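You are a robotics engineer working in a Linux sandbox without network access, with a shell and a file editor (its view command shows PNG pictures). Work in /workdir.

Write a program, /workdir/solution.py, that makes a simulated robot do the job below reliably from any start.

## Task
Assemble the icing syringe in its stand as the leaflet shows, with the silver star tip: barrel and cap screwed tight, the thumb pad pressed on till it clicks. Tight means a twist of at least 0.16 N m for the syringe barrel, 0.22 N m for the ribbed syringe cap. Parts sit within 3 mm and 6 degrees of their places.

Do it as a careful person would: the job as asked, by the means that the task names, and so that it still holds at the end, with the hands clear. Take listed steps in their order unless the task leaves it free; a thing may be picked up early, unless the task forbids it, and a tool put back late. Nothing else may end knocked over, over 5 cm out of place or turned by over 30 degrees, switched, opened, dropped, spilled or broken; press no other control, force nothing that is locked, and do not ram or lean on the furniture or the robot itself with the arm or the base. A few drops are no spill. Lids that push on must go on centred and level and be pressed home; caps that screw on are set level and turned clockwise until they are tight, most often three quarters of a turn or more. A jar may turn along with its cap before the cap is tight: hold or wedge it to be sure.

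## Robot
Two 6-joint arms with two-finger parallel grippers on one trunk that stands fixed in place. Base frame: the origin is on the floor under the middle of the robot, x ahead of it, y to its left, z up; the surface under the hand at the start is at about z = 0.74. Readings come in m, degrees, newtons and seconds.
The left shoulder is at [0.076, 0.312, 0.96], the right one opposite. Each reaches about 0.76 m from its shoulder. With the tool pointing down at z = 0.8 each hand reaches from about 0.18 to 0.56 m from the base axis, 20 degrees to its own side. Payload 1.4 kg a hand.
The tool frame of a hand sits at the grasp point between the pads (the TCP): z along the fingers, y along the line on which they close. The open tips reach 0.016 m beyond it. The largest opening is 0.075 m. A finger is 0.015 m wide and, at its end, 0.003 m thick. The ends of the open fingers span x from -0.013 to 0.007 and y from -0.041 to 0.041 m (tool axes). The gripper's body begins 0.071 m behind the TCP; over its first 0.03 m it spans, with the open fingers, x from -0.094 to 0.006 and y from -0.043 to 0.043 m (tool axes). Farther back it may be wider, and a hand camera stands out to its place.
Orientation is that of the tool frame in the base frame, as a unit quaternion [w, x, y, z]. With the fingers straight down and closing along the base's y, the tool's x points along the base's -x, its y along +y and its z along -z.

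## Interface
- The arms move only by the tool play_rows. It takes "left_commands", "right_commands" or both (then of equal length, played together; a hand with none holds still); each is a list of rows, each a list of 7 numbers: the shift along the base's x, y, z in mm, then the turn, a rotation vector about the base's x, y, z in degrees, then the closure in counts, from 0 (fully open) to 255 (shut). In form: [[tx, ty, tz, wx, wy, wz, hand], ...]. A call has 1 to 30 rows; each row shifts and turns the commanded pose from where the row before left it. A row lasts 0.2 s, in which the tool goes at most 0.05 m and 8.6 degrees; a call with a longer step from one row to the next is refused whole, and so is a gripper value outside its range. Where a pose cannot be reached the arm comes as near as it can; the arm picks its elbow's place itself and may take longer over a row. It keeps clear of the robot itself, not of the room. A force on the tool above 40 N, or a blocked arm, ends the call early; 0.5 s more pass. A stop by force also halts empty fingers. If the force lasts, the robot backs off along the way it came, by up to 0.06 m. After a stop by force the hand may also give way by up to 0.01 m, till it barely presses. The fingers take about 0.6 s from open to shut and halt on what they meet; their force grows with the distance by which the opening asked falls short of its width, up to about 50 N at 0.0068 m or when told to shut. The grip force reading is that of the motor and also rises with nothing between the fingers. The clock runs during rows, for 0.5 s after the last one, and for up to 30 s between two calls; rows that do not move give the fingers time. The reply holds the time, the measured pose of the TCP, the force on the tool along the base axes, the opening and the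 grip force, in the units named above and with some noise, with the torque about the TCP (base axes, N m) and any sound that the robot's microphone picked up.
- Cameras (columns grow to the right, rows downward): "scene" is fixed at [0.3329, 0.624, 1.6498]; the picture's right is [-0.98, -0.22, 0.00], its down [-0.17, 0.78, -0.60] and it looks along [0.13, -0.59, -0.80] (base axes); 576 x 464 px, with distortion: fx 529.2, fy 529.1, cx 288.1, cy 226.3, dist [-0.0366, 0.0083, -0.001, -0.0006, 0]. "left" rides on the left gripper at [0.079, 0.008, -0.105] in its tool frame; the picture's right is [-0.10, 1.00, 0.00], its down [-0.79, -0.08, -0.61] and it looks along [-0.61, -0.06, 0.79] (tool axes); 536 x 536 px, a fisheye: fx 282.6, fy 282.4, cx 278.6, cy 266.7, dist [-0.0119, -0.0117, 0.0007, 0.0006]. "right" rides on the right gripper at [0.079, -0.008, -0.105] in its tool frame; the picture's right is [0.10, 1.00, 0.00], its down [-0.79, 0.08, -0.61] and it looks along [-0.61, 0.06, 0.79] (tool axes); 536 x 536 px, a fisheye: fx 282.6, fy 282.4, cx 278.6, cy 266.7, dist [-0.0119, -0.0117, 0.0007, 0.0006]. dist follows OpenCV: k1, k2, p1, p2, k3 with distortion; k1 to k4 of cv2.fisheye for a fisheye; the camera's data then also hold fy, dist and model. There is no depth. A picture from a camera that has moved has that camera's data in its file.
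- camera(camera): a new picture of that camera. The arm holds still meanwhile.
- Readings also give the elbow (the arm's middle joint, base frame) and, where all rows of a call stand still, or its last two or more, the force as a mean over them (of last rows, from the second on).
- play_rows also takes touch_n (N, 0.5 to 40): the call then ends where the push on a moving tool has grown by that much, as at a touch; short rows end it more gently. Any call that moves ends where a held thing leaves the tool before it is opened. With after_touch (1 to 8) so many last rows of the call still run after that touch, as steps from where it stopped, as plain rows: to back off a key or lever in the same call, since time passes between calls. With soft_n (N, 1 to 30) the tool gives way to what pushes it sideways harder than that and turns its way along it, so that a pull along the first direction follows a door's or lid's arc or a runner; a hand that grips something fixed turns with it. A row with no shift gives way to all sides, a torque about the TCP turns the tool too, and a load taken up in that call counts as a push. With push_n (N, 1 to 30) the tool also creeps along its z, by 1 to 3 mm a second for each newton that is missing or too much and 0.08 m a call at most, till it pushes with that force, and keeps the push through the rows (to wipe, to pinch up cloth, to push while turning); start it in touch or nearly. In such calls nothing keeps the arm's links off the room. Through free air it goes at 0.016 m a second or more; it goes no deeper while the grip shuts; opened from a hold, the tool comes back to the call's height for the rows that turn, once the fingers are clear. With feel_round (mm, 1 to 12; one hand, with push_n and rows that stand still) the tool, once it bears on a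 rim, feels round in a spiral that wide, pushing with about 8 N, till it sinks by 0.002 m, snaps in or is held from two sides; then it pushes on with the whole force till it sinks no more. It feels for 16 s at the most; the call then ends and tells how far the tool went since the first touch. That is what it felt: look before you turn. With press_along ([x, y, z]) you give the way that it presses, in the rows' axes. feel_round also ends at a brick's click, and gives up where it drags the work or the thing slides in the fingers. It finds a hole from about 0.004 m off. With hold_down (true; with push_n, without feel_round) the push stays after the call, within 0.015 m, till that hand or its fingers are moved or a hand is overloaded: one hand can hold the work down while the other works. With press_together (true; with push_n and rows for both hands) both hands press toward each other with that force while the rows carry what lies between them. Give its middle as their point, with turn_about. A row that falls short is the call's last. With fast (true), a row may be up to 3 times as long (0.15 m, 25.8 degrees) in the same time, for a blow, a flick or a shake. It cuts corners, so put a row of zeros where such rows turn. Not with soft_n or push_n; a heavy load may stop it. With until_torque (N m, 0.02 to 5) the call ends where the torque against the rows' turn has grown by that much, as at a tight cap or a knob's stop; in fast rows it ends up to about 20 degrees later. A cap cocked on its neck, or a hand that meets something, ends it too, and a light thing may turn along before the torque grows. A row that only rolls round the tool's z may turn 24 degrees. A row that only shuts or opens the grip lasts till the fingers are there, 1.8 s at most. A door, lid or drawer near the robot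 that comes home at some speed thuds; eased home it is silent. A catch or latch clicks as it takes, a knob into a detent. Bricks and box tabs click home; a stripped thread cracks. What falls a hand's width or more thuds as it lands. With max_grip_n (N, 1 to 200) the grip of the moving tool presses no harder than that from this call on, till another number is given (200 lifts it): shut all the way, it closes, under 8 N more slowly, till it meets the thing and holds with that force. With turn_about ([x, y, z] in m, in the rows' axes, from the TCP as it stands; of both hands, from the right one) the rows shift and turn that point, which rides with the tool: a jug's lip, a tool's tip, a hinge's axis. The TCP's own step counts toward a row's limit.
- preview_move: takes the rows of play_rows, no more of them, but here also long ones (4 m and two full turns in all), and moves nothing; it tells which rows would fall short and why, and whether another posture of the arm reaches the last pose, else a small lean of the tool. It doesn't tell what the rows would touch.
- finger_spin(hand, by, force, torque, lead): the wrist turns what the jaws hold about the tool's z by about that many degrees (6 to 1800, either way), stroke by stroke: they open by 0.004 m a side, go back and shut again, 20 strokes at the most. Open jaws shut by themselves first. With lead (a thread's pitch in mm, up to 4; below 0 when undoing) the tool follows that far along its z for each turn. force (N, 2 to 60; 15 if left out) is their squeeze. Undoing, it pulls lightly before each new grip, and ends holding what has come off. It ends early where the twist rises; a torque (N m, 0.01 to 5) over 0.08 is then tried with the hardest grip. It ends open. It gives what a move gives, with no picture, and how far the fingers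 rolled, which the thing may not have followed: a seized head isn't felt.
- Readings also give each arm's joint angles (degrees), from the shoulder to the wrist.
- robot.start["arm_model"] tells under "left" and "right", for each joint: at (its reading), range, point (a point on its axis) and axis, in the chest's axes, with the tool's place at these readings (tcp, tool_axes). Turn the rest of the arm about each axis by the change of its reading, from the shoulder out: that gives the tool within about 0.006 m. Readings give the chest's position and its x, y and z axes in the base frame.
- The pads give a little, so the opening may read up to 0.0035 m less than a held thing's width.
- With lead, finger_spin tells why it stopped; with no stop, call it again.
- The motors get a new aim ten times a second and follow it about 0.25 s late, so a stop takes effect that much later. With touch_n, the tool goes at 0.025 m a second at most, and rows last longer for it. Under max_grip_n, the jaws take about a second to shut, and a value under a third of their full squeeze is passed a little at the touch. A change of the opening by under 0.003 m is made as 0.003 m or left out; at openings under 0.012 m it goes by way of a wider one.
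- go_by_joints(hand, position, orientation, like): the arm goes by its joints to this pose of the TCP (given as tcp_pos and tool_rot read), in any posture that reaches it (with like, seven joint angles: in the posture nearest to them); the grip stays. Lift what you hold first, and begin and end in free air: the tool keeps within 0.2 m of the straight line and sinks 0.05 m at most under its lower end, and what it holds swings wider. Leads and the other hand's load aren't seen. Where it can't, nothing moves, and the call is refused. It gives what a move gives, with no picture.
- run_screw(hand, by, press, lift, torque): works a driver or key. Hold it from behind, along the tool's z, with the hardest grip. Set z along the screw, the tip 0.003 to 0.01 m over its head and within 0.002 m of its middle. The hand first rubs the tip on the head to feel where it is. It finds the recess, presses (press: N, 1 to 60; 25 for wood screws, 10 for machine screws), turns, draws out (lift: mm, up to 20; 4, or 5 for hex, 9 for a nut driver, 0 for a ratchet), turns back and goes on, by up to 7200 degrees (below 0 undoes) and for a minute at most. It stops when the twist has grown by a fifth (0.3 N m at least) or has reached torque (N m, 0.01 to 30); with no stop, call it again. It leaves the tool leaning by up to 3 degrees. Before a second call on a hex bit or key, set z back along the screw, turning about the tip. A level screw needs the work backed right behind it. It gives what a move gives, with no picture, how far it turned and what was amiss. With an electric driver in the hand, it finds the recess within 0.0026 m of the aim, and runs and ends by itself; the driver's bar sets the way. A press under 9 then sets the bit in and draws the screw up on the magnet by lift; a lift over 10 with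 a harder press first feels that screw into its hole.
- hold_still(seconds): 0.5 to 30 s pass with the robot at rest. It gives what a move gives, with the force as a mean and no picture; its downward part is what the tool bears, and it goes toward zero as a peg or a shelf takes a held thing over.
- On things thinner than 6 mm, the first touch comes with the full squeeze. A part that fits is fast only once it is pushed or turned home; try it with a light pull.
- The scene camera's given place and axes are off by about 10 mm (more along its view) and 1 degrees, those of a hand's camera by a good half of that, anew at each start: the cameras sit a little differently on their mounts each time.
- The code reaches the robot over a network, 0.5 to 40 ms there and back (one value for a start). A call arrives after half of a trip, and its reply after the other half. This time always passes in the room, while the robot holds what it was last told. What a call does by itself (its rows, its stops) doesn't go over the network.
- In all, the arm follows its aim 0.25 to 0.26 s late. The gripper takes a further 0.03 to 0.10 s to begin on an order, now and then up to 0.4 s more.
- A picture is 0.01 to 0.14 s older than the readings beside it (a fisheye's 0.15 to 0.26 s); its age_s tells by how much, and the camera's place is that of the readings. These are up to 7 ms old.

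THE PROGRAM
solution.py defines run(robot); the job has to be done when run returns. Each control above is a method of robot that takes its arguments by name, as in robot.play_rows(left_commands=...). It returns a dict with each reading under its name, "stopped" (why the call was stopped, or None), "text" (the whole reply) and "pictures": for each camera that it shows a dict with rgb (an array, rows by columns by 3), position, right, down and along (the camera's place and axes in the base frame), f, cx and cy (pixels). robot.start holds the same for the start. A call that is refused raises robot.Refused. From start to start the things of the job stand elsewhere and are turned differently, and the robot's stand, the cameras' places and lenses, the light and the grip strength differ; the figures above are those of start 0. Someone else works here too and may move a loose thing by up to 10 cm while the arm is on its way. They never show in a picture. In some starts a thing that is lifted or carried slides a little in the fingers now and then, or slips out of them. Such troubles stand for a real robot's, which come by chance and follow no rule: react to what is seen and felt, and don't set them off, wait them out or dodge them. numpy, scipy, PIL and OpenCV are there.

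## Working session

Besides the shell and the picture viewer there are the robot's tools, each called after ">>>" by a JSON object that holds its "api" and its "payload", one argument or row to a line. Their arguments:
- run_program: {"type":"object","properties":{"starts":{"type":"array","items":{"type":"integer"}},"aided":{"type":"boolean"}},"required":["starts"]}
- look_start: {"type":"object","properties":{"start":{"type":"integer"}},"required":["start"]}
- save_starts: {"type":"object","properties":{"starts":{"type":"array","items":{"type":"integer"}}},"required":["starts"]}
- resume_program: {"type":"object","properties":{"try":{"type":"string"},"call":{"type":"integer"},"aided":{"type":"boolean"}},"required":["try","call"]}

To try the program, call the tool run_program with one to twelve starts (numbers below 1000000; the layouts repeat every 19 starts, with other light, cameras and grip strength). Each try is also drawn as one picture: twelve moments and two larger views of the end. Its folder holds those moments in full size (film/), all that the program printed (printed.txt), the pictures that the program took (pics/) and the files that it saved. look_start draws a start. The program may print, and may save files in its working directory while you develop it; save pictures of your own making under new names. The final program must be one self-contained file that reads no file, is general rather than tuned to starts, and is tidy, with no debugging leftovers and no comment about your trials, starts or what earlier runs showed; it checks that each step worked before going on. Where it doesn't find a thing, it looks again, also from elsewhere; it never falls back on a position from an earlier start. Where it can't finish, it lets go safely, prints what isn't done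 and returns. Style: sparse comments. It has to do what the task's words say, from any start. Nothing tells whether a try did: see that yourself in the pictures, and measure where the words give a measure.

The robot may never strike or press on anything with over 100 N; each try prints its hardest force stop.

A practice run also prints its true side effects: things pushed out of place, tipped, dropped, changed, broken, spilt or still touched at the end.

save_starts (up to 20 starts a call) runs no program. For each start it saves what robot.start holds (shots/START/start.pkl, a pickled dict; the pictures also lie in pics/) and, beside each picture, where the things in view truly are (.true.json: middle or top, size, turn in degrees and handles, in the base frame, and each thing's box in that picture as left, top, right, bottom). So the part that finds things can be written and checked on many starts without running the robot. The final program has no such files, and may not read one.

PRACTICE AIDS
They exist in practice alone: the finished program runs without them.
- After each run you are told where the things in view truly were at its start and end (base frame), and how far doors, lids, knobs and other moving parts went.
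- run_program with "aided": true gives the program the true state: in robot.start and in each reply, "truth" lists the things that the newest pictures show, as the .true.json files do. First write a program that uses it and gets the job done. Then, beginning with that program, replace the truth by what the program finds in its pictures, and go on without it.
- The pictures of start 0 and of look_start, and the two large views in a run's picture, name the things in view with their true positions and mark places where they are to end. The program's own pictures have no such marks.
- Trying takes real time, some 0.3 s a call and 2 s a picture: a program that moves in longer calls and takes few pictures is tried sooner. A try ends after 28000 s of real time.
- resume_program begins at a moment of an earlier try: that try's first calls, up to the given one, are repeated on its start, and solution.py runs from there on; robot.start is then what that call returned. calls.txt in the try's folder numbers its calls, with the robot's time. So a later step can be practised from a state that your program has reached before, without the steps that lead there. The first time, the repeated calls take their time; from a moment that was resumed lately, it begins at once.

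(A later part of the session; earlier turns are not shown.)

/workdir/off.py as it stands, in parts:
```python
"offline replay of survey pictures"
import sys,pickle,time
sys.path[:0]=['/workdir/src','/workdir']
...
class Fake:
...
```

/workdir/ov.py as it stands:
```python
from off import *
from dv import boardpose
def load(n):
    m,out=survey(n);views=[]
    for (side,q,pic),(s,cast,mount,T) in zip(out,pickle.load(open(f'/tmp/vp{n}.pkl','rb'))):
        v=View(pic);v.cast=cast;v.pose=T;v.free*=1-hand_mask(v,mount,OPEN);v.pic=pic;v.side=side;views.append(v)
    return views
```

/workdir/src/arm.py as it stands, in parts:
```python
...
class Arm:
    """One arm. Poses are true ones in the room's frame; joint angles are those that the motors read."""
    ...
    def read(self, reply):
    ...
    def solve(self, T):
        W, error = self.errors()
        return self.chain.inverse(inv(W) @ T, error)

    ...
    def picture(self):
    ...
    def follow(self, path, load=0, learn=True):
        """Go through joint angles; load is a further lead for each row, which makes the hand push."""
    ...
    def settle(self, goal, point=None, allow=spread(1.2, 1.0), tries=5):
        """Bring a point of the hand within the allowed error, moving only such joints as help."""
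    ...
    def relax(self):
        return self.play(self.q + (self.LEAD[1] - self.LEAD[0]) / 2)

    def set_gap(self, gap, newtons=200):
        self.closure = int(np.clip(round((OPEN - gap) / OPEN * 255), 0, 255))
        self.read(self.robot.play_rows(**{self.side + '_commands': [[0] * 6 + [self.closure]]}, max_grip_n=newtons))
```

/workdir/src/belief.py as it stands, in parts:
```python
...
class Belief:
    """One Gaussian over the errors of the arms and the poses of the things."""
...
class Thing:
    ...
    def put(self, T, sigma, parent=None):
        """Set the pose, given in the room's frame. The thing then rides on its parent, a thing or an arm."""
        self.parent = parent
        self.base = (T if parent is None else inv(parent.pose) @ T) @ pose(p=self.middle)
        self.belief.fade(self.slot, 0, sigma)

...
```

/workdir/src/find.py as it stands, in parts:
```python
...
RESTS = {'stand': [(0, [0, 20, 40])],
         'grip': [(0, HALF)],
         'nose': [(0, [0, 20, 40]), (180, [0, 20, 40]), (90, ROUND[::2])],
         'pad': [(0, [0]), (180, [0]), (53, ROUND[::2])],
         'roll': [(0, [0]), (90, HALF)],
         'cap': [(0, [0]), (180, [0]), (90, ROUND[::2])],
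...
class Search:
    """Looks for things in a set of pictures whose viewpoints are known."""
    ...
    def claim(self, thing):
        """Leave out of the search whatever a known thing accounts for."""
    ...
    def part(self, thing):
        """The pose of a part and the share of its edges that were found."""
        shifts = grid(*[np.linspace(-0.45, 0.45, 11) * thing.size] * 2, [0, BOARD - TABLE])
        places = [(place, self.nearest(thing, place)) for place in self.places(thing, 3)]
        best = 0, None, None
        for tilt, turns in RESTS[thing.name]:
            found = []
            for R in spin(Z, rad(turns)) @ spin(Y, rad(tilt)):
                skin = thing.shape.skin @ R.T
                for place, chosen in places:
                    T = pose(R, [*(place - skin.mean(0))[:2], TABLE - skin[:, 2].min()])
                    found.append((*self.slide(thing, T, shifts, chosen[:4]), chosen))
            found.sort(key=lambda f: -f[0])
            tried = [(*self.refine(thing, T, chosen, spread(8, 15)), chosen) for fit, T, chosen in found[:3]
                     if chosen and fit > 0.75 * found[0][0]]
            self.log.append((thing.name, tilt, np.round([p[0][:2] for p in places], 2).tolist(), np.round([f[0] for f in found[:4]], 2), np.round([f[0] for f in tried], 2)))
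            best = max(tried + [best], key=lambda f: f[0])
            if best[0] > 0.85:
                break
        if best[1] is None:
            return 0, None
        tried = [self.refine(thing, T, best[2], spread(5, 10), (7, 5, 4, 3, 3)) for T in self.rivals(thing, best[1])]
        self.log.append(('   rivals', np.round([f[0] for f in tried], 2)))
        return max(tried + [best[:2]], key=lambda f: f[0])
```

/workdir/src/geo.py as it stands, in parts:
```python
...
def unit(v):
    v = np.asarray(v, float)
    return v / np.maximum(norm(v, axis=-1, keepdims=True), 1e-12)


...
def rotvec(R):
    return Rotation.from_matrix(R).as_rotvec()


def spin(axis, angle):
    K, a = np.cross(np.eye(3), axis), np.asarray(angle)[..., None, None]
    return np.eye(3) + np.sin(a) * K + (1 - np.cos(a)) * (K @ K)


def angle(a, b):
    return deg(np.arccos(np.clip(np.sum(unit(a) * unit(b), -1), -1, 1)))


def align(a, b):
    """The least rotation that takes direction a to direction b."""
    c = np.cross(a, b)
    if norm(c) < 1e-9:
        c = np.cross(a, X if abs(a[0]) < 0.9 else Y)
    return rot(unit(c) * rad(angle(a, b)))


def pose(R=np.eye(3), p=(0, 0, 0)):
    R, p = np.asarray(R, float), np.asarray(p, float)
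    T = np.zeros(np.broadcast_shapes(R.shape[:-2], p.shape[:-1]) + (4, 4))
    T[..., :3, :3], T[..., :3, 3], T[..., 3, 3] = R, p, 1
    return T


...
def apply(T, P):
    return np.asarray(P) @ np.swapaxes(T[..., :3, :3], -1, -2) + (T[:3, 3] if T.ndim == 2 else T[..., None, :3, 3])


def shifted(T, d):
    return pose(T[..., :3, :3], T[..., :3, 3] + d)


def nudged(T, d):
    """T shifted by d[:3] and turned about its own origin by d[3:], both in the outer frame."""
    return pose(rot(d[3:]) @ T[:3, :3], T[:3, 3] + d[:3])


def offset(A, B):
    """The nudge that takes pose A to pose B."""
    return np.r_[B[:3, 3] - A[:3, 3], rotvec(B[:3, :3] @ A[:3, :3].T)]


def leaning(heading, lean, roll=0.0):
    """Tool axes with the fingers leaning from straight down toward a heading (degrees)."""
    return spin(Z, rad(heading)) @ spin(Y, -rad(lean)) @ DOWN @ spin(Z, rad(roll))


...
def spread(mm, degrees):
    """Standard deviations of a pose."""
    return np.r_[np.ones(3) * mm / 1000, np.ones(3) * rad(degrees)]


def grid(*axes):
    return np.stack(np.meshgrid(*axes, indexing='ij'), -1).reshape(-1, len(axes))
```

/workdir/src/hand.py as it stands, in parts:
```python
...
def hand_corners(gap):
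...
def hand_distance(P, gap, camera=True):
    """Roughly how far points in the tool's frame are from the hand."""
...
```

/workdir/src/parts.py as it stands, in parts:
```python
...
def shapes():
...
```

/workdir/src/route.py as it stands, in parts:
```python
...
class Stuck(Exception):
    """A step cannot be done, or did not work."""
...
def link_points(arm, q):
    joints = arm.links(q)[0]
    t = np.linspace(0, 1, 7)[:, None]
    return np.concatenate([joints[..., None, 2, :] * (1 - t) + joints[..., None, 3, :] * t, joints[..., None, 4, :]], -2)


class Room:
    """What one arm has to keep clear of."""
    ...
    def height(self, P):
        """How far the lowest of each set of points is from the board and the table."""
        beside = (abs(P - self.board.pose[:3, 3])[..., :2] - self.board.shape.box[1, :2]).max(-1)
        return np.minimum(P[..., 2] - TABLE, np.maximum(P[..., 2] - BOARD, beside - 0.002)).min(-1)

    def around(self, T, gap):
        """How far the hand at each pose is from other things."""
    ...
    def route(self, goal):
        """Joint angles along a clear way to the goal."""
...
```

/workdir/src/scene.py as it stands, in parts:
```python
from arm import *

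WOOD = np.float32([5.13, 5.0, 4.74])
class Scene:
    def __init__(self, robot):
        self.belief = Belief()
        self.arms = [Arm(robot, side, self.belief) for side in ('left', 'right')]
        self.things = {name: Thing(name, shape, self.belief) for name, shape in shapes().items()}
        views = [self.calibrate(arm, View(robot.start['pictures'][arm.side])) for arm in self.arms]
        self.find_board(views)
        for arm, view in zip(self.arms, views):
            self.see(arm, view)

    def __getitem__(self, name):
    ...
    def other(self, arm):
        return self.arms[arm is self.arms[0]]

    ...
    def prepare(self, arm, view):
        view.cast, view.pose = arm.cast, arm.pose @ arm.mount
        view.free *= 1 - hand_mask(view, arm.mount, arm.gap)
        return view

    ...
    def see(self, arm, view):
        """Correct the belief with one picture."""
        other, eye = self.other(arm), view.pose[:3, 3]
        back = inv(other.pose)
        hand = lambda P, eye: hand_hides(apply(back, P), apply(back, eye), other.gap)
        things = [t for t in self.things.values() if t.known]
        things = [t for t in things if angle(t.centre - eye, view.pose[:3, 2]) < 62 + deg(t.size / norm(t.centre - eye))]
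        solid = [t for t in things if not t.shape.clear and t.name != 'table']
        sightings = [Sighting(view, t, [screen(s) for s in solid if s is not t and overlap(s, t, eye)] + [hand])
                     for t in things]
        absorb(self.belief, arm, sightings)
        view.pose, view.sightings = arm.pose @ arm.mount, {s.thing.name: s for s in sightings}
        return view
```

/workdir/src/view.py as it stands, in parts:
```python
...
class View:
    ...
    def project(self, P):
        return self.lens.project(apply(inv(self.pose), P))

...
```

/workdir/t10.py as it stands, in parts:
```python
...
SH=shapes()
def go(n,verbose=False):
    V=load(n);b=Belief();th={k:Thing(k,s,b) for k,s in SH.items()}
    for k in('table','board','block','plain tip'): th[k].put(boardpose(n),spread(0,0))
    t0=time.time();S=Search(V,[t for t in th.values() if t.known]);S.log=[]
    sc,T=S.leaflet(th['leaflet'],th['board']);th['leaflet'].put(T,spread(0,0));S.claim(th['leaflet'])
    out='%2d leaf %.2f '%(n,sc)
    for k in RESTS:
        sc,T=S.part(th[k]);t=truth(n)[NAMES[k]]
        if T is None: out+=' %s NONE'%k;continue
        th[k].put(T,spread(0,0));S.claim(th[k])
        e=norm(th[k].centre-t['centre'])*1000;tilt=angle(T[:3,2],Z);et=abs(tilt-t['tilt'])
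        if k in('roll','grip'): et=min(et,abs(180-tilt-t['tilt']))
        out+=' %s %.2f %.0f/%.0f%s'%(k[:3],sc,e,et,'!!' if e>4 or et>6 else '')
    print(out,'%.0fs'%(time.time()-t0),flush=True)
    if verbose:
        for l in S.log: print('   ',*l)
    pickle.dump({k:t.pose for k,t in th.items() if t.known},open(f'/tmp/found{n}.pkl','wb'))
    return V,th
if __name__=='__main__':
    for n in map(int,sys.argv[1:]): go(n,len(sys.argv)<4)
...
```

```bash
cd /workdir; export OMP_NUM_THREADS=1; cat > src/grasp.py <<'E'
from route import *

# Where a part can be held: half width, lower and upper end (mm), and the turns about its axis.
BANDS = {'stand': [(32.1, 52, 64, [0])],
         'nose': [(20, 0, 19.7, [0]), (16.7, 19.7, 29.9, [0, 20, 40])],
         'tip': [(12, 44.1, 53, [0]), (9, 28, 44, [0])],
         'barrel': [(22, 0, 92, [0]), (19.4, 92.3, 112, [0])],
         'roll': [(16, 4, 58, [0])],
         'plunger': [(6, 9, 76, [0])],
         'grip': [(25.5, 0, 9, [-45, -30, -15, 0, 15, 30, 45])],
         'cap': [(24.5, 0, 17, [0])],
         'pad': [(16, 10.2, 19.9, [0]), (8.8, 0, 6, [0])]}
FOLD = {'nose': 6, 'grip': 2}
PLAY, BACK, NEVER = 0.014, pose(p=[0, 0, -0.045]), 99.0


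def likenesses(thing):
    """The turns that leave a part looking the same."""
    fold = FOLD.get(thing.name, 24)
    return pose(spin(Z, np.arange(fold) * 2 * np.pi / fold))


def grasps(thing):
    """Poses of the tool in the part's frame, with the width held and a cost for how insecure the hold is."""
    found = []
    for r, z0, z1, turns in BANDS[thing.name]:
        heights = np.linspace(z0 + 2, z1 - 1, int(np.clip((z1 - z0) / 9, 3, 8)))
        lean, h, depth, turn = grid(np.arange(-180, 180, 12), heights, (3, 10, 13)[:2 + (z1 - z0 < 12)], turns).T
        R = leaning(turn, lean)
        G = pose(R, (np.outer(h, Z) - depth[:, None] * R[:, :, 2]) / 1000)
        x, _, z = apply(inv(G), np.outer(np.linspace(z0, z1, 60), Z) / 1000).T * 1000
        hold = np.clip(np.minimum.reduce([7 - x, 15.5 - z, 0.7 * (x - z + 19), z + 25]), 0, 6).mean(0) * (z1 - z0)
        P, width = apply(inv(G), thing.shape.skin[:500]), np.full(len(G), r / 500)
        wide = abs(P[..., 1]) > r / 1000 + 0.001
        clear = np.where(wide, hand_distance(P, r / 500) - 0.003, hand_distance(P, 1) - 0.012).min(1) > 0
        cost = 10 / (hold + 1e-3) + 3 * abs(h / 1000 - thing.middle[2])
        found.append([v[clear & (hold > 9)] for v in (G, width, cost)])
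    return [np.concatenate(v) for v in zip(*found)]


def effort(room, T, gap, rise):
    """A cost for having the tool at each pose, leaving other things aside. It must be able to back off and to rise."""
    arm, cost = room.arm, np.full(T.shape[:-2], NEVER)
    ok = T[..., 2, 3] - 0.11 * T[..., 2, 2] > TABLE + 0.04
    q, slack = arm.solve(T[ok])
    ok[ok] = slack > 3
    T, q, gap = T[ok], q[slack > 3], np.broadcast_to(gap, ok.shape)[ok]
    if len(T):
        slack = np.minimum.reduce([slack[slack > 3] - 2, arm.solve(shifted(T, rise * Z))[1], arm.solve(T @ BACK)[1] + 3])
        shut, wide = hand_corners(0), hand_corners(1) - hand_corners(0)
        heights = [room.height(apply(T, shut[part] + wide[part] * gap[:, None, None])) for part in (slice(22), slice(22, None))]
        sloping = deg(np.arccos(np.clip(-T[:, 2, 2], -1, 1))) / 90
        cost[ok] = np.where((slack > 1) & (heights[0] > 0.0015) & (heights[1] > 0.005),
                            1.5 / (abs(slack) + 1) + 0.0004 / (abs(heights[0]) + 0.0005) + 0.003 / (abs(heights[1]) + 0.001)
                            + 0.6 * sloping ** 2 + 0.25 * q[:, 4] ** 2 + 0.02 * q[:, 5] ** 2, NEVER)
    return cost


def crowding(room, T, gap):
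    """A cost for how near the hand comes to other things at each pose and on its way there."""
    gap = np.reshape(gap, (-1, 1))
    near = [room.around(T @ pose(p=[0, 0, -back]), gap) - back / 12 for back in (0, 0.02, 0.045)]
    near = np.minimum(np.min(near, 0), room.tree.query(link_points(room.arm, room.arm.solve(T)[0]))[0].min(1) - 0.05)
    return np.where(near > 0.0015, 0.004 / (abs(near) + 0.001), NEVER)


def cheapest(room, T, gap, cost):
    """The index and cost of the best pose once other things are counted in."""
    T, gap, order = T.reshape(-1, 4, 4), np.broadcast_to(gap, cost.shape).ravel(), np.argsort(cost, axis=None)
    best = NEVER, 0
    for i in range(0, min(len(order), 2400), 60):
        some = order[i:i + 60]
        if cost.flat[some[0]] + 0.1 > best[0]:
            break
        total = cost.flat[some] + crowding(room, T[some], gap[some])
        best = min(best, (total.min(), some[np.argmin(total)]))
    return best[0], np.unravel_index(best[1], cost.shape)


class Plan:
    """How to get a part from where it is to one of its goal poses, with a fresh grip on the way if need be."""
    LYING = {'tip': 82, 'plunger': 99, 'barrel': 90, 'roll': 90}
    REGRIP = 0.6

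    def __init__(self, scene, thing, goals, rise, steepest=180):
        self.scene, self.thing, self.goals, self.rise, self.steepest = scene, thing, goals, rise, steepest
        self.rooms = {arm: Room(scene, arm, [thing], False) for arm in scene.arms}
        self.G, self.width, self.insecure = grasps(thing)
        self.turns = likenesses(thing)
        self.value = {arm: self.to_goal(arm) for arm in scene.arms}
        self.stops = None

    def tools(self, poses, G):
        return (np.reshape(poses, (-1, 1, 1, 4, 4)) @ self.turns) @ G[:, None]

    def to_goal(self, arm):
        """The cost of reaching the goal with each grasp."""
        value, usable = np.full(len(self.G), NEVER), np.flatnonzero(angle(self.G[:, :3, 2], -Z) <= self.steepest)
        T = np.swapaxes(self.tools(self.goals, self.G[usable]), 0, 1).reshape(len(usable), -1, 4, 4)
        cost = effort(self.rooms[arm], T, self.width[usable, None] + PLAY, self.rise)
        T, cost = T[np.arange(len(T)), cost.argmin(1)], cost.min(1)
        usable, T, cost = (v[cost < NEVER] for v in (usable, T, cost))
        if len(usable):
            value[usable] = 1.5 * cost + crowding(self.rooms[arm], T, self.width[usable] + PLAY) + self.insecure[usable]
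        return value

    def find_stops(self):
        """Poses in which the part could be put down, and what it costs to go on from each."""
        poses, extra = [], []
        for spot in free_spots(self.scene, self.thing):
            rests = [(0, a) for a in range(0, 360 // len(self.turns), 15)] * (self.thing.name != 'tip')
            rests += [(self.LYING[self.thing.name], a) for a in range(0, 360, 30)] if self.thing.name in self.LYING else []
            for tilt, turn in rests:
                R = spin(Z, rad(turn)) @ spin(Y, rad(tilt))
                poses.append(pose(R, spot - [*(R @ self.thing.middle)[:2], (self.thing.shape.P @ R[2]).min()]))
                extra.append(self.REGRIP + tilt / 150)
        self.stops = np.array(poses)
        visits = {arm: effort(room, self.tools(self.stops, self.G), self.width[:, None] + PLAY, 0.03).min(2)
                  for arm, room in self.rooms.items()}
        for _ in range(2):
            self.onward = extra + np.min([(visits[arm] + self.value[arm]).min(1) for arm in visits], 0)
            for arm in visits:
                self.value[arm] = np.minimum(self.value[arm], (visits[arm].T + self.onward).min(1) + self.insecure)

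    def pick(self):
        """The arm, grasp and width for taking the part up."""
        T, options = self.tools(self.thing.pose, self.G)[0], []
        for arm, room in self.rooms.items():
            gap = self.width[:, None] + PLAY
            cost, (c, k) = cheapest(room, T, gap, effort(room, T, gap, 0.03) + self.value[arm][:, None])
            options.append((cost, arm, self.turns[k] @ self.G[c], self.width[c]))
        cost, *best = min(options, key=lambda o: o[0])
        if cost > 2.6 and self.stops is None:
            self.find_stops()
            return self.pick()
        if cost >= NEVER:
            raise Stuck('no way to take the %s' % self.thing.name)
        self.cost = cost
        return best

    def place(self, arm):
        """Where to take the part as it is now held, and whether that is its goal."""
        G, room, gap = (inv(self.thing.pose) @ arm.pose)[None], self.rooms[arm], arm.gap + PLAY
        options = [(NEVER, None, False)]
        if angle(G[0, :3, 2], -Z) <= self.steepest + 7:
            T = self.tools(self.goals, G)
            cost, (i, _, k) = cheapest(room, T, gap, 1.5 * effort(room, T, gap, self.rise))
            options.append((cost, self.goals[i] @ self.turns[k], True))
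        if options[-1][0] > 2.6:
            if self.stops is None:
                self.find_stops()
            T = self.tools(self.stops, G)
            cost, (i, _, k) = cheapest(room, T, gap, effort(room, T, gap, 0.03) + self.onward[:, None, None])
            options.append((cost + self.REGRIP, self.stops[i] @ self.turns[k], False))
        self.cost, *best = min(options, key=lambda o: o[0])
        return best


def free_spots(scene, thing, wishes=((0.33, 0.12), (0.34, -0.24), (0.34, 0.3), (0.44, 0.04))):
    """For each wish, the nearest level spot with room around it."""
    board, size = scene['board'].pose[:3, 3], min(thing.size, 0.06)
    spots = grid(np.arange(max(0.28, board[0] - 0.315 + size), 0.56, 0.01), np.arange(-0.45, 0.45, 0.01), [TABLE])
    beside = (abs(spots - board)[:, :2] - scene['board'].shape.box[1, :2]).max(1)
    spots[beside < 0, 2] = BOARD
    others = [apply(t.pose, t.shape.skin[:200]) for t in scene.things.values()
              if t.known and t is not thing and t.name not in ('table', 'board')]
    room = cKDTree(np.concatenate(others)[:, :2]).query(spots[:, :2])[0] - size
    cramped = 3 * np.maximum(0.06 - room, 0) + 9 * ((abs(beside) < size + 0.008) | (room < 0.02))
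    return [spots[np.argmin(norm(spots[:, :2] - wish, axis=1) + cramped)] for wish in wishes]
E
cat > t12.py <<'E'
"offline planner test"
from t10 import *
from grasp import *
def setup(n):
    r=Fake(n);S=Scene.__new__(Scene);S.belief=Belief();S.arms=[Arm(r,s,S.belief) for s in('left','right')]
    S.things={k:Thing(k,s,S.belief) for k,s in SH.items()}
    for k,T in pickle.load(open(f'/tmp/found{n}.pkl','rb')).items(): S[k].put(T,spread(0,0))
    return S
STEP=[('stand',None,.03,180),('nose',56,.025,180),('tip',41.8,.06,180),('barrel',76,.035,1),('roll',76+66,.055,180),('plunger',157,.045,180),('grip',168.3,.08,180),('cap',177,.075,1),('pad',233,.025,25)]
if __name__=='__main__':
  for n in map(int,sys.argv[1:]):
    S=setup(n);out='%2d'%n;t0=time.time()
    for k,z,rise,steep in STEP:
        t=S[k]
        if k=='stand': goal=pose(p=free_spots(S,t,[(0.32,-0.06)])[0]);out+=' (%.2f %.2f)'%tuple(goal[:2,3])
        else: goal=S['stand'].pose@pose(p=[0,0,z/1000])
        goals=goal[None] if k!='grip' else goal@pose(spin(Z,rad(np.arange(0,180,15))))
        out+=' |'+k[:3]
        try:
            P=Plan(S,t,goals,rise,steep)
            for i in range(4):
                arm,G,w=P.pick();T=t.pose@G;arm.q=arm.solve(T)[0];arm.gap=w
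                out+=' %s%.1f b%.0f l%.0f'%(arm.side[0].upper(),P.cost,angle(G[:3,2],-Z),angle(T[:3,2],-Z))
                dest,final=P.place(arm)
                if dest is None: raise Stuck('')
                t.put(dest,spread(0,0));out+='>%.0f'%angle((dest@G)[:3,2],-Z)
                if final: break
        except Stuck: out+=' STUCK!!!'
        t.put(goal if k!='roll' else S['stand'].pose@pose(p=[0,0,.095]),spread(0,0))
    print(out,'%.0fs'%(time.time()-t0),flush=True)
E
python t12.py 0 1 2 3 4 5 6 7 8 9 > /tmp/a.txt 2>&1 & python t12.py 10 11 12 13 14 15 16 17 18 > /tmp/b.txt 2>&1; wait; cat /tmp/a.txt /tmp/b.txt
```

```text
 0 (0.32 -0.06) |sta L0.7 b24 l24>24 |nos L1.2 b0 l0>0 |tip L2.0 b24 l24>24 |bar L2.2 b60 l30>60 R0.5 b0 l0>0 |rol L1.4 b24 l24>24 |plu R0.9 b36 l36>36 |gri R2.1 b12 l12>12 |cap R2.0 b0 l3>0 |pad STUCK!!! 9s
 1 (0.32 -0.06) |sta L0.7 b24 l24>24 |nos L2.8 b0 l1>0 |tip L2.0 b24 l25>24 |bar L3.1 b84 l6>84 R0.5 b0 l0>0 |rol L1.4 b24 l25>24 |plu R0.8 b12 l12>12 |gri R1.6 b12 l12>12 |cap R2.1 b0 l2>0 |pad R0.9 b24 l23>24 9s
 2 (0.32 -0.06) |sta R0.7 b24 l24>24 |nos L2.1 b12 l12>12 |tip L2.0 b12 l12>12 |bar L2.1 b48 l42>48 L0.6 b0 l0>0 |rol L1.4 b24 l24>24 |plu R2.3 b60 l39>60 |gri R1.3 b24 l24>24 |cap R3.5 b36 l26>36 R2.0 b0 l0>0 |pad R0.9 b24 l23>24 10s
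 3 (0.32 -0.06) |sta L0.9 b36 l36>36 |nos L1.9 b12 l13>12 |tip L1.8 b12 l11>12 |bar L3.9 b108 l18>18 L2.1 b60 l33>60 R0.5 b0 l0>0 |rol L1.4 b24 l24>24 |plu R3.9 b108 l37>9 L1.8 b84 l15>84 |gri R1.5 b12 l12>12 |cap R2.1 b0 l2>0 |pad R0.9 b24 l23>24 11s
 4 (0.32 -0.06) |sta R0.7 b12 l12>12 |nos R1.2 b0 l1>0 |tip L2.0 b24 l21>24 |bar STUCK!!! |rol L1.5 b24 l24>24 |plu R0.8 b24 l24>24 |gri R1.3 b24 l24>24 |cap R3.5 b24 l22>24 R2.0 b0 l0>0 |pad R0.9 b24 l26>24 9s
 5 (0.32 -0.06) |sta L0.9 b36 l36>36 |nos L1.3 b0 l1>0 |tip L1.8 b12 l12>12 |bar L3.4 b84 l15>84 R0.5 b0 l0>0 |rol L1.5 b24 l24>24 |plu R0.8 b24 l24>24 |gri R1.5 b12 l12>12 |cap R2.4 b0 l2>0 |pad R0.9 b24 l23>24 9s
 6 (0.32 -0.06) |sta R0.7 b12 l12>12 |nos L1.1 b0 l17>0 |tip L1.9 b24 l24>24 |bar L2.5 b72 l31>72 R0.5 b0 l0>0 |rol L1.4 b24 l25>24 |plu R0.9 b36 l36>36 |gri R1.5 b24 l43>24 |cap R2.2 b0 l2>0 |pad R1.5 b24 l28>24 8s
 7 (0.32 -0.06) |sta L0.9 b36 l29>36 |nos L1.1 b0 l16>0 |tip L1.8 b12 l11>12 |bar L2.1 b60 l40>60 R0.5 b0 l0>0 |rol L3.8 b108 l18>18 L2.4 b84 l6>84 |plu R2.5 b84 l25>84 |gri R1.6 b12 l12>12 |cap R2.0 b0 l2>0 |pad R0.9 b24 l20>24 11s
 8 (0.32 -0.06) |sta L0.8 b24 l24>24 |nos L2.3 b12 l12>12 |tip L1.8 b12 l12>12 |bar L3.7 b96 l16>6 L1.9 b60 l30>60 R0.5 b0 l0>0 |rol L1.4 b24 l25>24 |plu R0.8 b24 l25>24 |gri R1.6 b24 l25>24 |cap R3.4 b24 l22>24 R2.0 b0 l0>0 |pad R0.9 b24 l23>24 9s
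 9 (0.29 -0.04) |sta L0.8 b24 l24>24 |nos L1.0 b0 l17>0 |tip L1.9 b12 l13>12 |bar L2.4 b48 l34>48 L0.5 b0 l0>0 |rol L1.4 b24 l24>24 |plu R0.7 b24 l24>24 |gri R1.5 b12 l13>12 |cap R3.2 b36 l18>36 R1.6 b0 l0>0 |pad R0.9 b12 l13>12 9s
10 (0.32 -0.06) |sta L0.7 b24 l24>24 |nos L1.1 b0 l15>0 |tip L2.3 b24 l21>24 |bar L2.2 b48 l42>48 L0.6 b0 l0>0 |rol L1.4 b24 l25>24 |plu R0.8 b24 l24>24 |gri R1.5 b12 l12>12 |cap R1.9 b0 l14>0 |pad STUCK!!! 9s
11 (0.32 -0.06) |sta L0.9 b36 l36>36 |nos L1.2 b0 l1>0 |tip L2.1 b12 l12>12 |bar L2.4 b48 l42>48 L0.6 b0 l0>0 |rol L1.4 b24 l24>24 |plu R0.8 b24 l24>24 |gri R1.5 b12 l26>12 |cap R2.1 b0 l2>0 |pad R0.9 b24 l23>24 9s
12 (0.32 -0.06) |sta R0.6 b12 l12>12 |nos STUCK!!! |tip L5.7 b120 l37>38 L2.6 b60 l22>60 |bar L2.1 b48 l42>48 L0.6 b0 l0>0 |rol L1.4 b24 l25>24 |plu R3.9 b132 l34>33 L1.8 b84 l15>84 |gri R1.4 b24 l24>24 |cap R2.1 b0 l2>0 |pad R0.9 b24 l24>24 12s
13 (0.31 -0.06) |sta L0.7 b12 l12>12 |nos L1.7 b0 l0>0 |tip L4.7 b120 l36>38 L2.5 b60 l22>60 |bar L2.3 b48 l42>48 L0.6 b0 l0>0 |rol L1.4 b24 l25>24 |plu L3.1 b48 l51>48 |gri R2.2 b36 l23>36 |cap R1.9 b0 l2>0 |pad R1.0 b12 l9>12 12s
14 (0.32 -0.06) |sta L0.8 b24 l24>24 |nos L1.1 b0 l19>0 |tip L1.9 b12 l12>12 |bar L2.5 b72 l31>72 L0.6 b0 l0>0 |rol L3.9 b120 l31>30 L2.4 b84 l6>84 |plu R0.8 b24 l24>24 |gri R1.5 b12 l12>12 |cap R2.0 b0 l2>0 |pad R0.9 b24 l23>24 11s
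15 (0.32 -0.06) |sta L0.7 b24 l24>24 |nos L1.1 b0 l21>0 |tip L2.9 b36 l47>36 |bar L2.2 b48 l42>48 L0.6 b0 l0>0 |rol L2.3 b72 l23>72 |plu R0.9 b36 l36>36 |gri R1.5 b12 l12>12 |cap R2.2 b0 l2>0 |pad R0.9 b24 l21>24 10s
16 (0.32 -0.06) |sta R1.4 b48 l40>48 |nos L1.3 b0 l0>0 |tip L2.2 b48 l36>48 |bar L2.9 b60 l33>60 L0.6 b0 l0>0 |rol L1.4 b24 l24>24 |plu L0.9 b24 l25>24 |gri R1.3 b24 l24>24 |cap R2.1 b0 l2>0 |pad R0.9 b24 l28>24 9s
17 (0.32 -0.06) |sta L0.8 b36 l28>36 |nos L1.3 b0 l1>0 |tip L1.8 b12 l11>12 |bar L2.2 b72 l26>72 R0.5 b0 l0>0 |rol L3.8 b108 l18>18 L1.9 b60 l30>60 |plu R0.7 b12 l12>12 |gri R1.4 b24 l24>24 |cap R2.1 b0 l2>0 |pad R0.9 b24 l23>24 11s
18 (0.32 -0.06) |sta R0.7 b12 l12>12 |nos STUCK!!! |tip L1.8 b12 l12>12 |bar R2.3 b36 l55>36 R0.5 b0 l0>0 |rol L1.4 b24 l25>24 |plu R0.8 b24 l24>24 |gri R1.5 b12 l13>12 |cap R2.0 b0 l2>0 |pad R0.9 b24 l24>24 8s
```

```bash
cd /workdir; export OMP_NUM_THREADS=1; df -h /workdir | tail -1; head -12 runs/012_start10/calls.txt; cat > src/work.py <<'E'
from scene import *
from find import *
from grasp import *

SURVEY = [(0.47, 0.5, 0.93, 12), (0.48, 0.3, 0.93, 12), (0.47, 0.08, 0.93, 12), (0.33, 0.12, 0.94, 0)]
PARK = 0.27, 0.43, 0.97, 0
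SQUEEZE = {'roll': 4, 'stand': 50}


class Worker:
    """Looks for parts, picks them up and puts them down."""

    def __init__(self, robot):
        self.scene = Scene(robot)
        self.views = list(self.scene.first_views)

    def look(self, arm):
        view = self.scene.see(arm, self.scene.prepare(arm, arm.picture()))
        self.views = self.views[-11:] + [view]
        return view

    def travel(self, arm, T):
        q, slack = arm.solve(T)
        if slack < 0:
            raise Stuck('a pose is out of reach of the %s arm' % arm.side)
        if abs(q - arm.q).max() > rad(1.5) and not arm.follow(Room(self.scene, arm).route(q)):
            raise Stuck('the %s arm was stopped on its way' % arm.side)

    def hover(self, arm, x, y, z, lean):
        p = np.array([x, y * arm.sign, z])
        d = p - arm.chain.base
        self.travel(arm, pose(leaning(0.5 * deg(np.arctan2(d[1], d[0])), lean), p))

    def park(self, arm):
        self.hover(arm, *PARK)

    def straight(self, arm, T, step=0.008):
        path, slack = arm.line(T, step)
        if slack < -1 or not arm.follow(path):
            raise Stuck('the %s arm cannot go straight on' % arm.side)

    def survey(self):
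        for arm in self.scene.arms:
            for stop in SURVEY:
                self.hover(arm, *stop)
                self.look(arm)
            self.park(arm)
        search = self.scene.search(self.views)
        leaflet = self.scene['leaflet']
        leaflet.put(search.leaflet(leaflet, self.scene['board'])[1], spread(4, 1), self.scene['board'])
        search.claim(leaflet)
        for name in RESTS:
            merit, T = search.part(self.scene[name])
            note('found', name, merit, T[:3, 3])
            self.scene.lay(self.scene[name], T, spread(3, 4))
            search.claim(self.scene[name])

    def pick(self, thing, arm, G, width):
        if arm.closure != arm.counts(width + PLAY):
            arm.set_gap(width + PLAY)
        self.park(self.scene.other(arm))
        self.travel(arm, thing.pose @ G @ BACK)
        self.look(arm)
        self.straight(arm, thing.pose @ G @ pose(p=[0, 0, -0.015]))
        self.look(arm)
        self.straight(arm, thing.pose @ G, 0.004)
        self.look(arm)
        note('at grasp', offset(thing.pose @ G, arm.pose))
        arm.settle(thing.pose @ G, allow=spread(np.array([1.8, 1.8, 1.2]), 2))
        note('settled', offset(thing.pose @ G, arm.pose))
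        arm.set_gap(0, SQUEEZE.get(thing.name, 25))
        note('gap', arm.gap, width, arm.reply[arm.side + '_grasp_force'])
        self.scene.attach(thing, arm, G)
        self.straight(arm, shifted(arm.pose, 0.03 * Z))
        self.look(arm)
        note('in hand', offset(inv(G), inv(arm.pose) @ thing.pose), 'gap', arm.gap)

    def tool_for(self, arm, T):
        return T @ inv(arm.held.pose) @ arm.pose

    def set_down(self, arm, T):
        thing = arm.held
        self.travel(arm, self.tool_for(arm, shifted(T, 0.03 * Z)))
        self.look(arm)
        self.straight(arm, self.tool_for(arm, shifted(T, 0.006 * Z)))
        self.look(arm)
        note('above', offset(T, thing.pose))
        self.straight(arm, self.tool_for(arm, shifted(T, -0.003 * Z)), 0.003)
        note('down', offset(T, thing.pose))
        self.let_go(arm)
        self.scene.lay(thing, thing.pose, spread(2, 3))
        self.straight(arm, arm.pose @ BACK)
        self.look(arm)
        note('left', offset(T, thing.pose))

    def let_go(self, arm):
        thing, arm.held = arm.held, None
        thing.put(thing.pose, spread(2, 3), self.scene['board'])
        arm.relax()
        arm.set_gap(arm.gap + PLAY + 0.002)

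    def bring(self, thing, goals, rise, steepest=180):
        """Get the part into a hand that can take it to a goal. Gives the arm and the goal."""
        plan = Plan(self.scene, thing, goals, rise, steepest)
        for _ in range(5):
            arm, G, width = plan.pick()
            note('pick', thing.name, arm.side, plan.cost, 'beta', angle(G[:3, 2], -Z), apply(G, [0, 0, 0]))
            self.pick(thing, arm, G, width)
            T, final = plan.place(arm)
            note('place', final, plan.cost)
            if final:
                return arm, T
            self.set_down(arm, T)
E
python - <<'E'
p='/workdir/src/scene.py';s=open(p).read()
s=s.replace("from arm import *","from arm import *\nfrom find import *")
s=s.replace("""        for arm, view in zip(self.arms, views):
            self.see(arm, view)
""","""        self.first_views = [self.see(arm, view) for arm, view in zip(self.arms, views)]
""")
s=s.replace("""        view.pose, view.sightings = arm.pose @ arm.mount, {s.thing.name: s for s in sightings}
        return view
""","""        view.pose, view.sightings = arm.pose @ arm.mount, {s.thing.name: s for s in sightings}
        view.on_board = inv(self['board'].pose) @ view.pose
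        seen(self, arm, view)
        return view

    def search(self, views):
        for view in views:
            view.pose = self['board'].pose @ view.on_board
        return Search(views, [t for t in self.things.values() if t.known and t.parent not in self.arms])

    def lay(self, thing, T, sigma):
        \"\"\"Note a part as lying loose. One that stands about level on the table or the board is taken to do so exactly.\"\"\"
        up = np.sign(T[2, 2]) * T[:3, 2]
        level = nudged(T @ pose(p=thing.middle), np.r_[0, 0, 0, rotvec(align(up, Z))]) @ pose(p=-thing.middle)
        lowest = apply(level, thing.shape.P)[:, 2].min()
        sunk = lowest - (BOARD if lowest > TABLE + 0.005 else TABLE)
        if angle(up, Z) < (6 if thing.size > 0.05 else 9) and abs(sunk) < 0.004:
            T, sigma = shifted(level, -sunk * Z), np.minimum(sigma, [1, 1, 0.0004, 0.02, 0.02, 1])
        thing.put(T, sigma, self['board'])

    def attach(self, thing, arm, G):
        \"\"\"Note a part as held: the jaws have centred it and turned it square to them.\"\"\"
        T = inv(arm.pose) @ thing.pose
        held = apply(inv(G), [0, 0, 0]) - inv(G)[:3, 2] * inv(G)[:3, 2].dot(inv(G)[:3, 3])
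        point, axis = apply(T @ G, held), unit(T[:3, 2] * [1, 0, 1])
        R = align(inv(G)[:3, 2], axis) @ inv(G)[:3, :3]
        thing.put(arm.pose @ pose(R, point * [1, 0, 1] - R @ apply(G, held)), spread(np.array([1.5, 0.3, 1.5]), np.array([1.5, 3, 1.5])), arm)
        arm.held = thing
""")
open(p,'w').write(s)
p='/workdir/src/arm.py';s=open(p).read()
s=s.replace("""    def set_gap(self, gap, newtons=200):
        self.closure = int(np.clip(round((OPEN - gap) / OPEN * 255), 0, 255))
""","""    def counts(self, gap):
        return int(np.clip(round((OPEN - gap) / OPEN * 255), 0, 255))

    def set_gap(self, gap, newtons=200):
        self.closure = self.counts(gap)
""")
open(p,'w').write(s)
p='/workdir/src/find.py';s=open(p).read()
import re
s=re.sub(r"\n *self\.log\.append\(\((.*)\)\)\n",lambda m:m.group(0).replace("self.log.append((","note(").replace(m.group(1)+"))",m.group(1)+")"),s)
open(p,'w').write(s)
E
cat > src/devlog.py <<'E'
"dev only: note() and seen() are injected as builtins"
import builtins,numpy as np,cv2,pickle,os,time,io
class Dev:
    out=None;calls=0;pics=0;t=0;echo=False;save=True;robot=None
def fmt(a):
    if isinstance(a,np.ndarray) and a.shape==(6,): return '[%.1f %.1f %.1f | %.1f %.1f %.1f]'%tuple(a*[1e3,1e3,1e3,57.3,57.3,57.3])
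    if isinstance(a,np.ndarray): return np.array2string(a,precision=4,suppress_small=True,max_line_width=200)
    if isinstance(a,(float,np.floating)): return '%.4g'%a
    return str(a)
def note(*a):
    line='c%d t%.0f p%d  '%(Dev.calls,Dev.t,Dev.pics-1)+' '.join(fmt(x) for x in a)
    if Dev.out: Dev.out.write(line+'\n');Dev.out.flush()
    if Dev.echo: print(line)
def overlay(view,sc=1):
    from geo import apply
    im=cv2.resize(view.rgb[...,::-1],None,fx=sc,fy=sc,interpolation=cv2.INTER_CUBIC)
    for n,s in view.sightings.items():
        if s.eye is None or not len(s.points[0]): continue
        uv=view.project(apply(s.thing.pose,s.points[0]))
        for u,v in uv: cv2.circle(im,(int((u+.5)*sc),int((v+.5)*sc)),0,(0,255,0) if s.score>.3 else (0,0,255),-1)
    return cv2.rotate(im,cv2.ROTATE_180)
def seen(scene,arm,view):
    Dev.pics+=1
    if Dev.out:
        os.makedirs('ov',exist_ok=True)
        cv2.imwrite('ov/%03d.jpg'%(Dev.pics-1),overlay(view,2),[1,88])
        note('   see',arm.side[0],' '.join('%s%.2f/%d'%(n[:3],s.score,s.count) for n,s in view.sightings.items() if s.count>=4 and n not in('plain tip',)))
builtins.note=note;builtins.seen=seen
class Proxy:
    def __init__(s,robot):
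        s.r=robot;s.start=robot.start;s.Refused=robot.Refused
    def __getattr__(s,name):
        f=getattr(s.r,name)
        def call(**k):
            r=f(**k);Dev.calls+=1;Dev.t=r.get('t',Dev.t);Dev.last=r
            odd=[l for l in r.get('text','').split('\n') if l and not l.startswith(('t:','left_','right_','chest'))] if name!='camera' else []
            if odd or r.get('stopped'): note('   TEXT',name,r.get('stopped'),' / '.join(odd)[:400])
            return r
        return call
def dumps(obj):
    from shape import Shape
    from parts import shapes
    from view import View
    f=io.BytesIO();p=pickle.Pickler(f);names={id(t.shape):n for n,t in (obj.scene if hasattr(obj,'scene') else obj).things.items()}
    p.persistent_id=lambda o:('shape',names[id(o)]) if isinstance(o,Shape) and id(o) in names else ('robot',0) if isinstance(o,Proxy) else ('none',0) if isinstance(o,View) else None
    p.dump(obj);return f.getvalue()
_S={}
def loads(b,robot=None):
    from parts import shapes
    if not _S: _S.update(shapes())
    u=pickle.Unpickler(io.BytesIO(b));u.persistent_load=lambda k:_S[k[1]] if k[0]=='shape' else robot if k[0]=='robot' else None
    return u.load()
def checkpoint(job,name):
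    note('=== checkpoint',name)
    pickle.dump((dumps(job),Dev.calls,Dev.pics),open('ck_%s.pkl'%name,'wb'))
def restore(path,robot):
    b,Dev.calls,Dev.pics=pickle.load(open(path,'rb'));job=loads(b,robot);job.views=[];return job
def begin(robot):
    Dev.out=open('log.txt','w');return Proxy(robot)
E
cat > solution.py <<'E'
import sys,os
os.environ['OMP_NUM_THREADS']=os.environ['OPENBLAS_NUM_THREADS']='1'
sys.path[:0]=['/workdir/src']
from devlog import *
from work import *
def run(robot):
    robot=begin(robot)
    w=Worker(robot);w.survey();checkpoint(w,'survey')
    S=w.scene;t=S['stand']
    goal=pose(p=free_spots(S,t,[(0.32,-0.06)])[0])
    arm,T=w.bring(t,goal[None],0.03)
    w.set_down(arm,T);checkpoint(w,'stand')
    w.park(arm)
E
sed -i 's/^import sys,pickle,time/import sys,pickle,time\nsys.path[:0]=["\/workdir\/src"]\nimport devlog/' off.py; sed -i 's/;S.log=\[\]//; s/        for l in S.log: print(.*/        pass/; s/^def go(n,verbose=False):/def go(n,verbose=False):\n    devlog.Dev.echo=verbose/' t10.py; grep -n "note" src/find.py; python -c "
import sys;sys.path[:0]=['src'];import devlog,work"
```

```text
/dev/vda        252G  2.4G   79G   3% /
1 4.0 s play_rows
2 4.0 s camera
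3 6.8 s play_rows
4 6.8 s camera
5 9.7 s play_rows
6 9.8 s camera
7 13.3 s play_rows
8 13.3 s camera
9 18.7 s play_rows
10 22.2 s play_rows
11 22.3 s camera
12 25.0 s play_rows
127:            note(thing.name, tilt, np.round([p[0][:2] for p in places], 2).tolist(), np.round([f[0] for f in found[:4]], 2), np.round([f[0] for f in tried], 2))
134:        note('   rivals', np.round([f[0] for f in tried], 2))
```

>>> {"api": "run_program", "payload": {
  "starts": [1]
}}

```text
start 1: the program ran to its end; ended at 84 s after 39 calls; force stops 0; side effects: none; picture: runs/013_start1/film.png
truly, at the start (base frame, m): syringe stand middle [0.507, 0.015, 0.782], turned -179.0 degrees; six-sided syringe nose middle [0.573, 0.199, 0.765], turned 12.0 degrees; collared star tip middle [0.477, 0.221, 0.776], turned 9.0 degrees; chilled buttercream roll middle [0.562, 0.369, 0.781], turned -111.0 degrees; syringe plunger middle [0.515, -0.355, 0.792], turned 176.0 degrees; winged finger grip middle [0.559, -0.204, 0.754], turned -79.0 degrees; syringe barrel middle [0.46, 0.32, 0.772], turned 109.0 degrees; ribbed syringe cap middle [0.522, -0.3, 0.758], turned -90.0 degrees; thumb pad middle [0.59, -0.324, 0.76], turned -45.0 degrees; collared plain tip middle [0.522, 0.237, 0.781], turned -90.0 degrees
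truly, at the end (base frame, m): syringe stand middle [0.329, -0.036, 0.772], turned 151.0 degrees; six-sided syringe nose middle [0.573, 0.199, 0.765], turned 12.0 degrees; collared star tip middle [0.477, 0.221, 0.776], turned 9.0 degrees; chilled buttercream roll middle [0.562, 0.369, 0.781], turned -111.0 degrees; syringe plunger middle [0.515, -0.355, 0.792], turned 176.0 degrees; winged finger grip middle [0.559, -0.204, 0.754], turned -79.0 degrees; syringe barrel middle [0.458, 0.322, 0.772], turned 116.0 degrees; ribbed syringe cap middle [0.522, -0.3, 0.758], turned -90.0 degrees; thumb pad middle [0.59, -0.324, 0.76], turned -45.0 degrees; collared plain tip middle [0.522, 0.237, 0.78], turned -90.0 degrees
```

```bash
cd /workdir; cut -c1-220 runs/013_start1/log.txt | grep -v -E "  (stand|grip|nose|pad|roll|cap|barrel|plunger|tip) [0-9]|rivals"
```

```text
c0 t0 p0     see l tab0.63/111 boa0.70/324
c0 t0 p1     see r tab0.94/100 boa0.67/274 blo0.72/41
c1 t6 p1     TEXT play_rows None left joints allow a turn about the tool's z of: [110.0, -130.0]
c2 t6 p2     see l tab0.96/86 boa0.70/169 blo0.78/128
c3 t9 p2     TEXT play_rows None left joints allow a turn about the tool's z of: [120.0, -120.0]
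c4 t9 p3     see l tab0.60/86 boa0.75/302 blo0.81/181
c5 t12 p3     TEXT play_rows None left joints allow a turn about the tool's z of: [140.0, -100.0]
c6 t12 p4     see l tab0.79/70 boa0.75/406 blo0.80/175
c7 t16 p4     TEXT play_rows None left joints allow a turn about the tool's z of: [140.0, -100.0]
c8 t16 p5     see l tab0.89/79 boa0.73/326 blo0.70/56
c9 t21 p5     TEXT play_rows None left joints allow a turn about the tool's z of: [110.0, -140.0]
c10 t25 p5     TEXT play_rows None right joints allow a turn about the tool's z of: [130.0, -110.0]
c11 t25 p6     see r tab0.65/79 boa0.82/161
c12 t28 p6     TEXT play_rows None right joints allow a turn about the tool's z of: [120.0, -120.0]
c13 t28 p7     see r tab0.71/82 boa0.84/272
c14 t31 p7     TEXT play_rows None right joints allow a turn about the tool's z of: [100.0, -130.0]
c15 t31 p8     see r tab0.54/71 boa0.78/400 blo0.85/126
c16 t34 p8     TEXT play_rows None right joints allow a turn about the tool's z of: [100.0, -140.0]
c17 t34 p9     see r tab0.73/76 boa0.71/341
c18 t40 p9     TEXT play_rows None right joints allow a turn about the tool's z of: [140.0, -110.0]
c18 t40 p9  found stand 0.9882 [0.5025 0.0141 0.7501]
c18 t40 p9  found grip 1.425 [ 0.5536 -0.2049  0.7514]
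c18 t40 p9  found nose 1.034 [0.5677 0.1986 0.7495]
c18 t40 p9  found pad 1.301 [ 0.5839 -0.3246  0.7509]
c18 t40 p9  found roll 1.36 [0.5574 0.3689 0.7506]
c18 t40 p9  found cap 1.514 [ 0.5161 -0.3007  0.7511]
c18 t40 p9  found barrel 0.8833 [0.4043 0.295  0.7717]
c18 t40 p9  found plunger 1.288 [ 0.5095 -0.3555  0.7515]
c18 t40 p9  found tip 0.8892 [0.4727 0.2205 0.7499]
c18 t40 p9  === checkpoint survey
c18 t40 p9  pick stand left 0.7206 beta 24 [-0.0035  0.002   0.0631]
c19 t58 p9     TEXT play_rows None left joints allow a turn about the tool's z of: [130.0, -110.0]
c20 t58 p10     see l tab0.62/68 boa0.81/242 blo0.84/92 lea0.44/139 sta0.62/675 nos0.67/101 plu0.71/82 gri0.71/80 cap0.79/80 pad0.55/35
c21 t60 p10     TEXT play_rows None left joints allow a turn about the tool's z of: [130.0, -110.0]
c22 t60 p11     see l tab0.67/55 boa0.80/231 blo0.79/69 lea0.66/85 sta0.62/660 nos0.66/48 plu0.67/81 gri0.71/88 cap0.77/82 pad0.64/37
c23 t62 p11     TEXT play_rows None left joints allow a turn about the tool's z of: [130.0, -110.0]
c24 t62 p12     see l tab0.60/59 boa0.82/220 blo0.76/39 lea0.61/73 sta0.60/637 nos0.66/25 plu0.66/81 gri0.85/75 cap0.78/84 pad0.71/31
c24 t62 p12  at grasp [1.4 -0.4 1.6 | -0.1 -0.4 -0.1]
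c25 t63 p12     TEXT play_rows None left joints allow a turn about the tool's z of: [130.0, -110.0]
c26 t64 p12     TEXT play_rows None left joints allow a turn about the tool's z of: [120.0, -110.0]
c26 t64 p12  settled [-1.5 -0.7 -0.5 | 0.1 -0.0 0.0]
c27 t64 p12     TEXT play_rows None left joints allow a turn about the tool's z of: [120.0, -110.0]
c27 t64 p12  gap 0.0638 0.0642 51.1
c28 t66 p12     TEXT play_rows None left joints allow a turn about the tool's z of: [120.0, -110.0]
c29 t66 p13     see l tab0.67/49 boa0.75/205 blo0.25/84 lea0.61/75 sta0.60/599 nos0.44/49 plu0.59/81 gri0.50/37 cap0.73/82 pad0.07/4
c29 t66 p13  in hand [-5.6 -0.0 1.1 | -0.1 -4.8 -0.2] gap 0.0638
c29 t66 p13  place True 0.2501
c30 t70 p13     TEXT play_rows None left joints allow a turn about the tool's z of: [110.0, -120.0]
c31 t70 p14     see l tab0.11/42 boa0.54/179 lea0.70/105 sta0.17/598 plu0.19/19 cap0.50/60 pad0.00/4
c32 t71 p14     TEXT play_rows None left joints allow a turn about the tool's z of: [110.0, -120.0]
c33 t71 p15     see l tab0.10/42 boa0.67/179 lea0.68/106 sta0.24/598 plu0.50/18 cap0.76/58 pad0.78/6
c33 t71 p15  above [-1.3 26.4 3.9 | 4.3 0.7 0.9]
c34 t74 p15     TEXT play_rows None left joints allow a turn about the tool's z of: [120.0, -120.0]
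c34 t74 p15  down [-2.3 26.4 0.8 | 4.2 1.1 0.8]
c35 t75 p15     TEXT play_rows None left joints allow a turn about the tool's z of: [110.0, -120.0]
c36 t76 p15     TEXT play_rows None left joints allow a turn about the tool's z of: [110.0, -120.0]
c37 t78 p15     TEXT play_rows None left joints allow a turn about the tool's z of: [110.0, -130.0]
c38 t78 p16     see l tab0.76/67 boa0.66/247 lea0.54/159 sta0.65/640 plu0.72/71 gri0.27/28 cap0.74/73 pad0.67/49
c38 t78 p16  left [2.3 23.6 0.2 | 0.1 0.0 1.4]
c38 t78 p16  === checkpoint stand
c39 t84 p16     TEXT play_rows None left joints allow a turn about the tool's z of: [110.0, -140.0]
```

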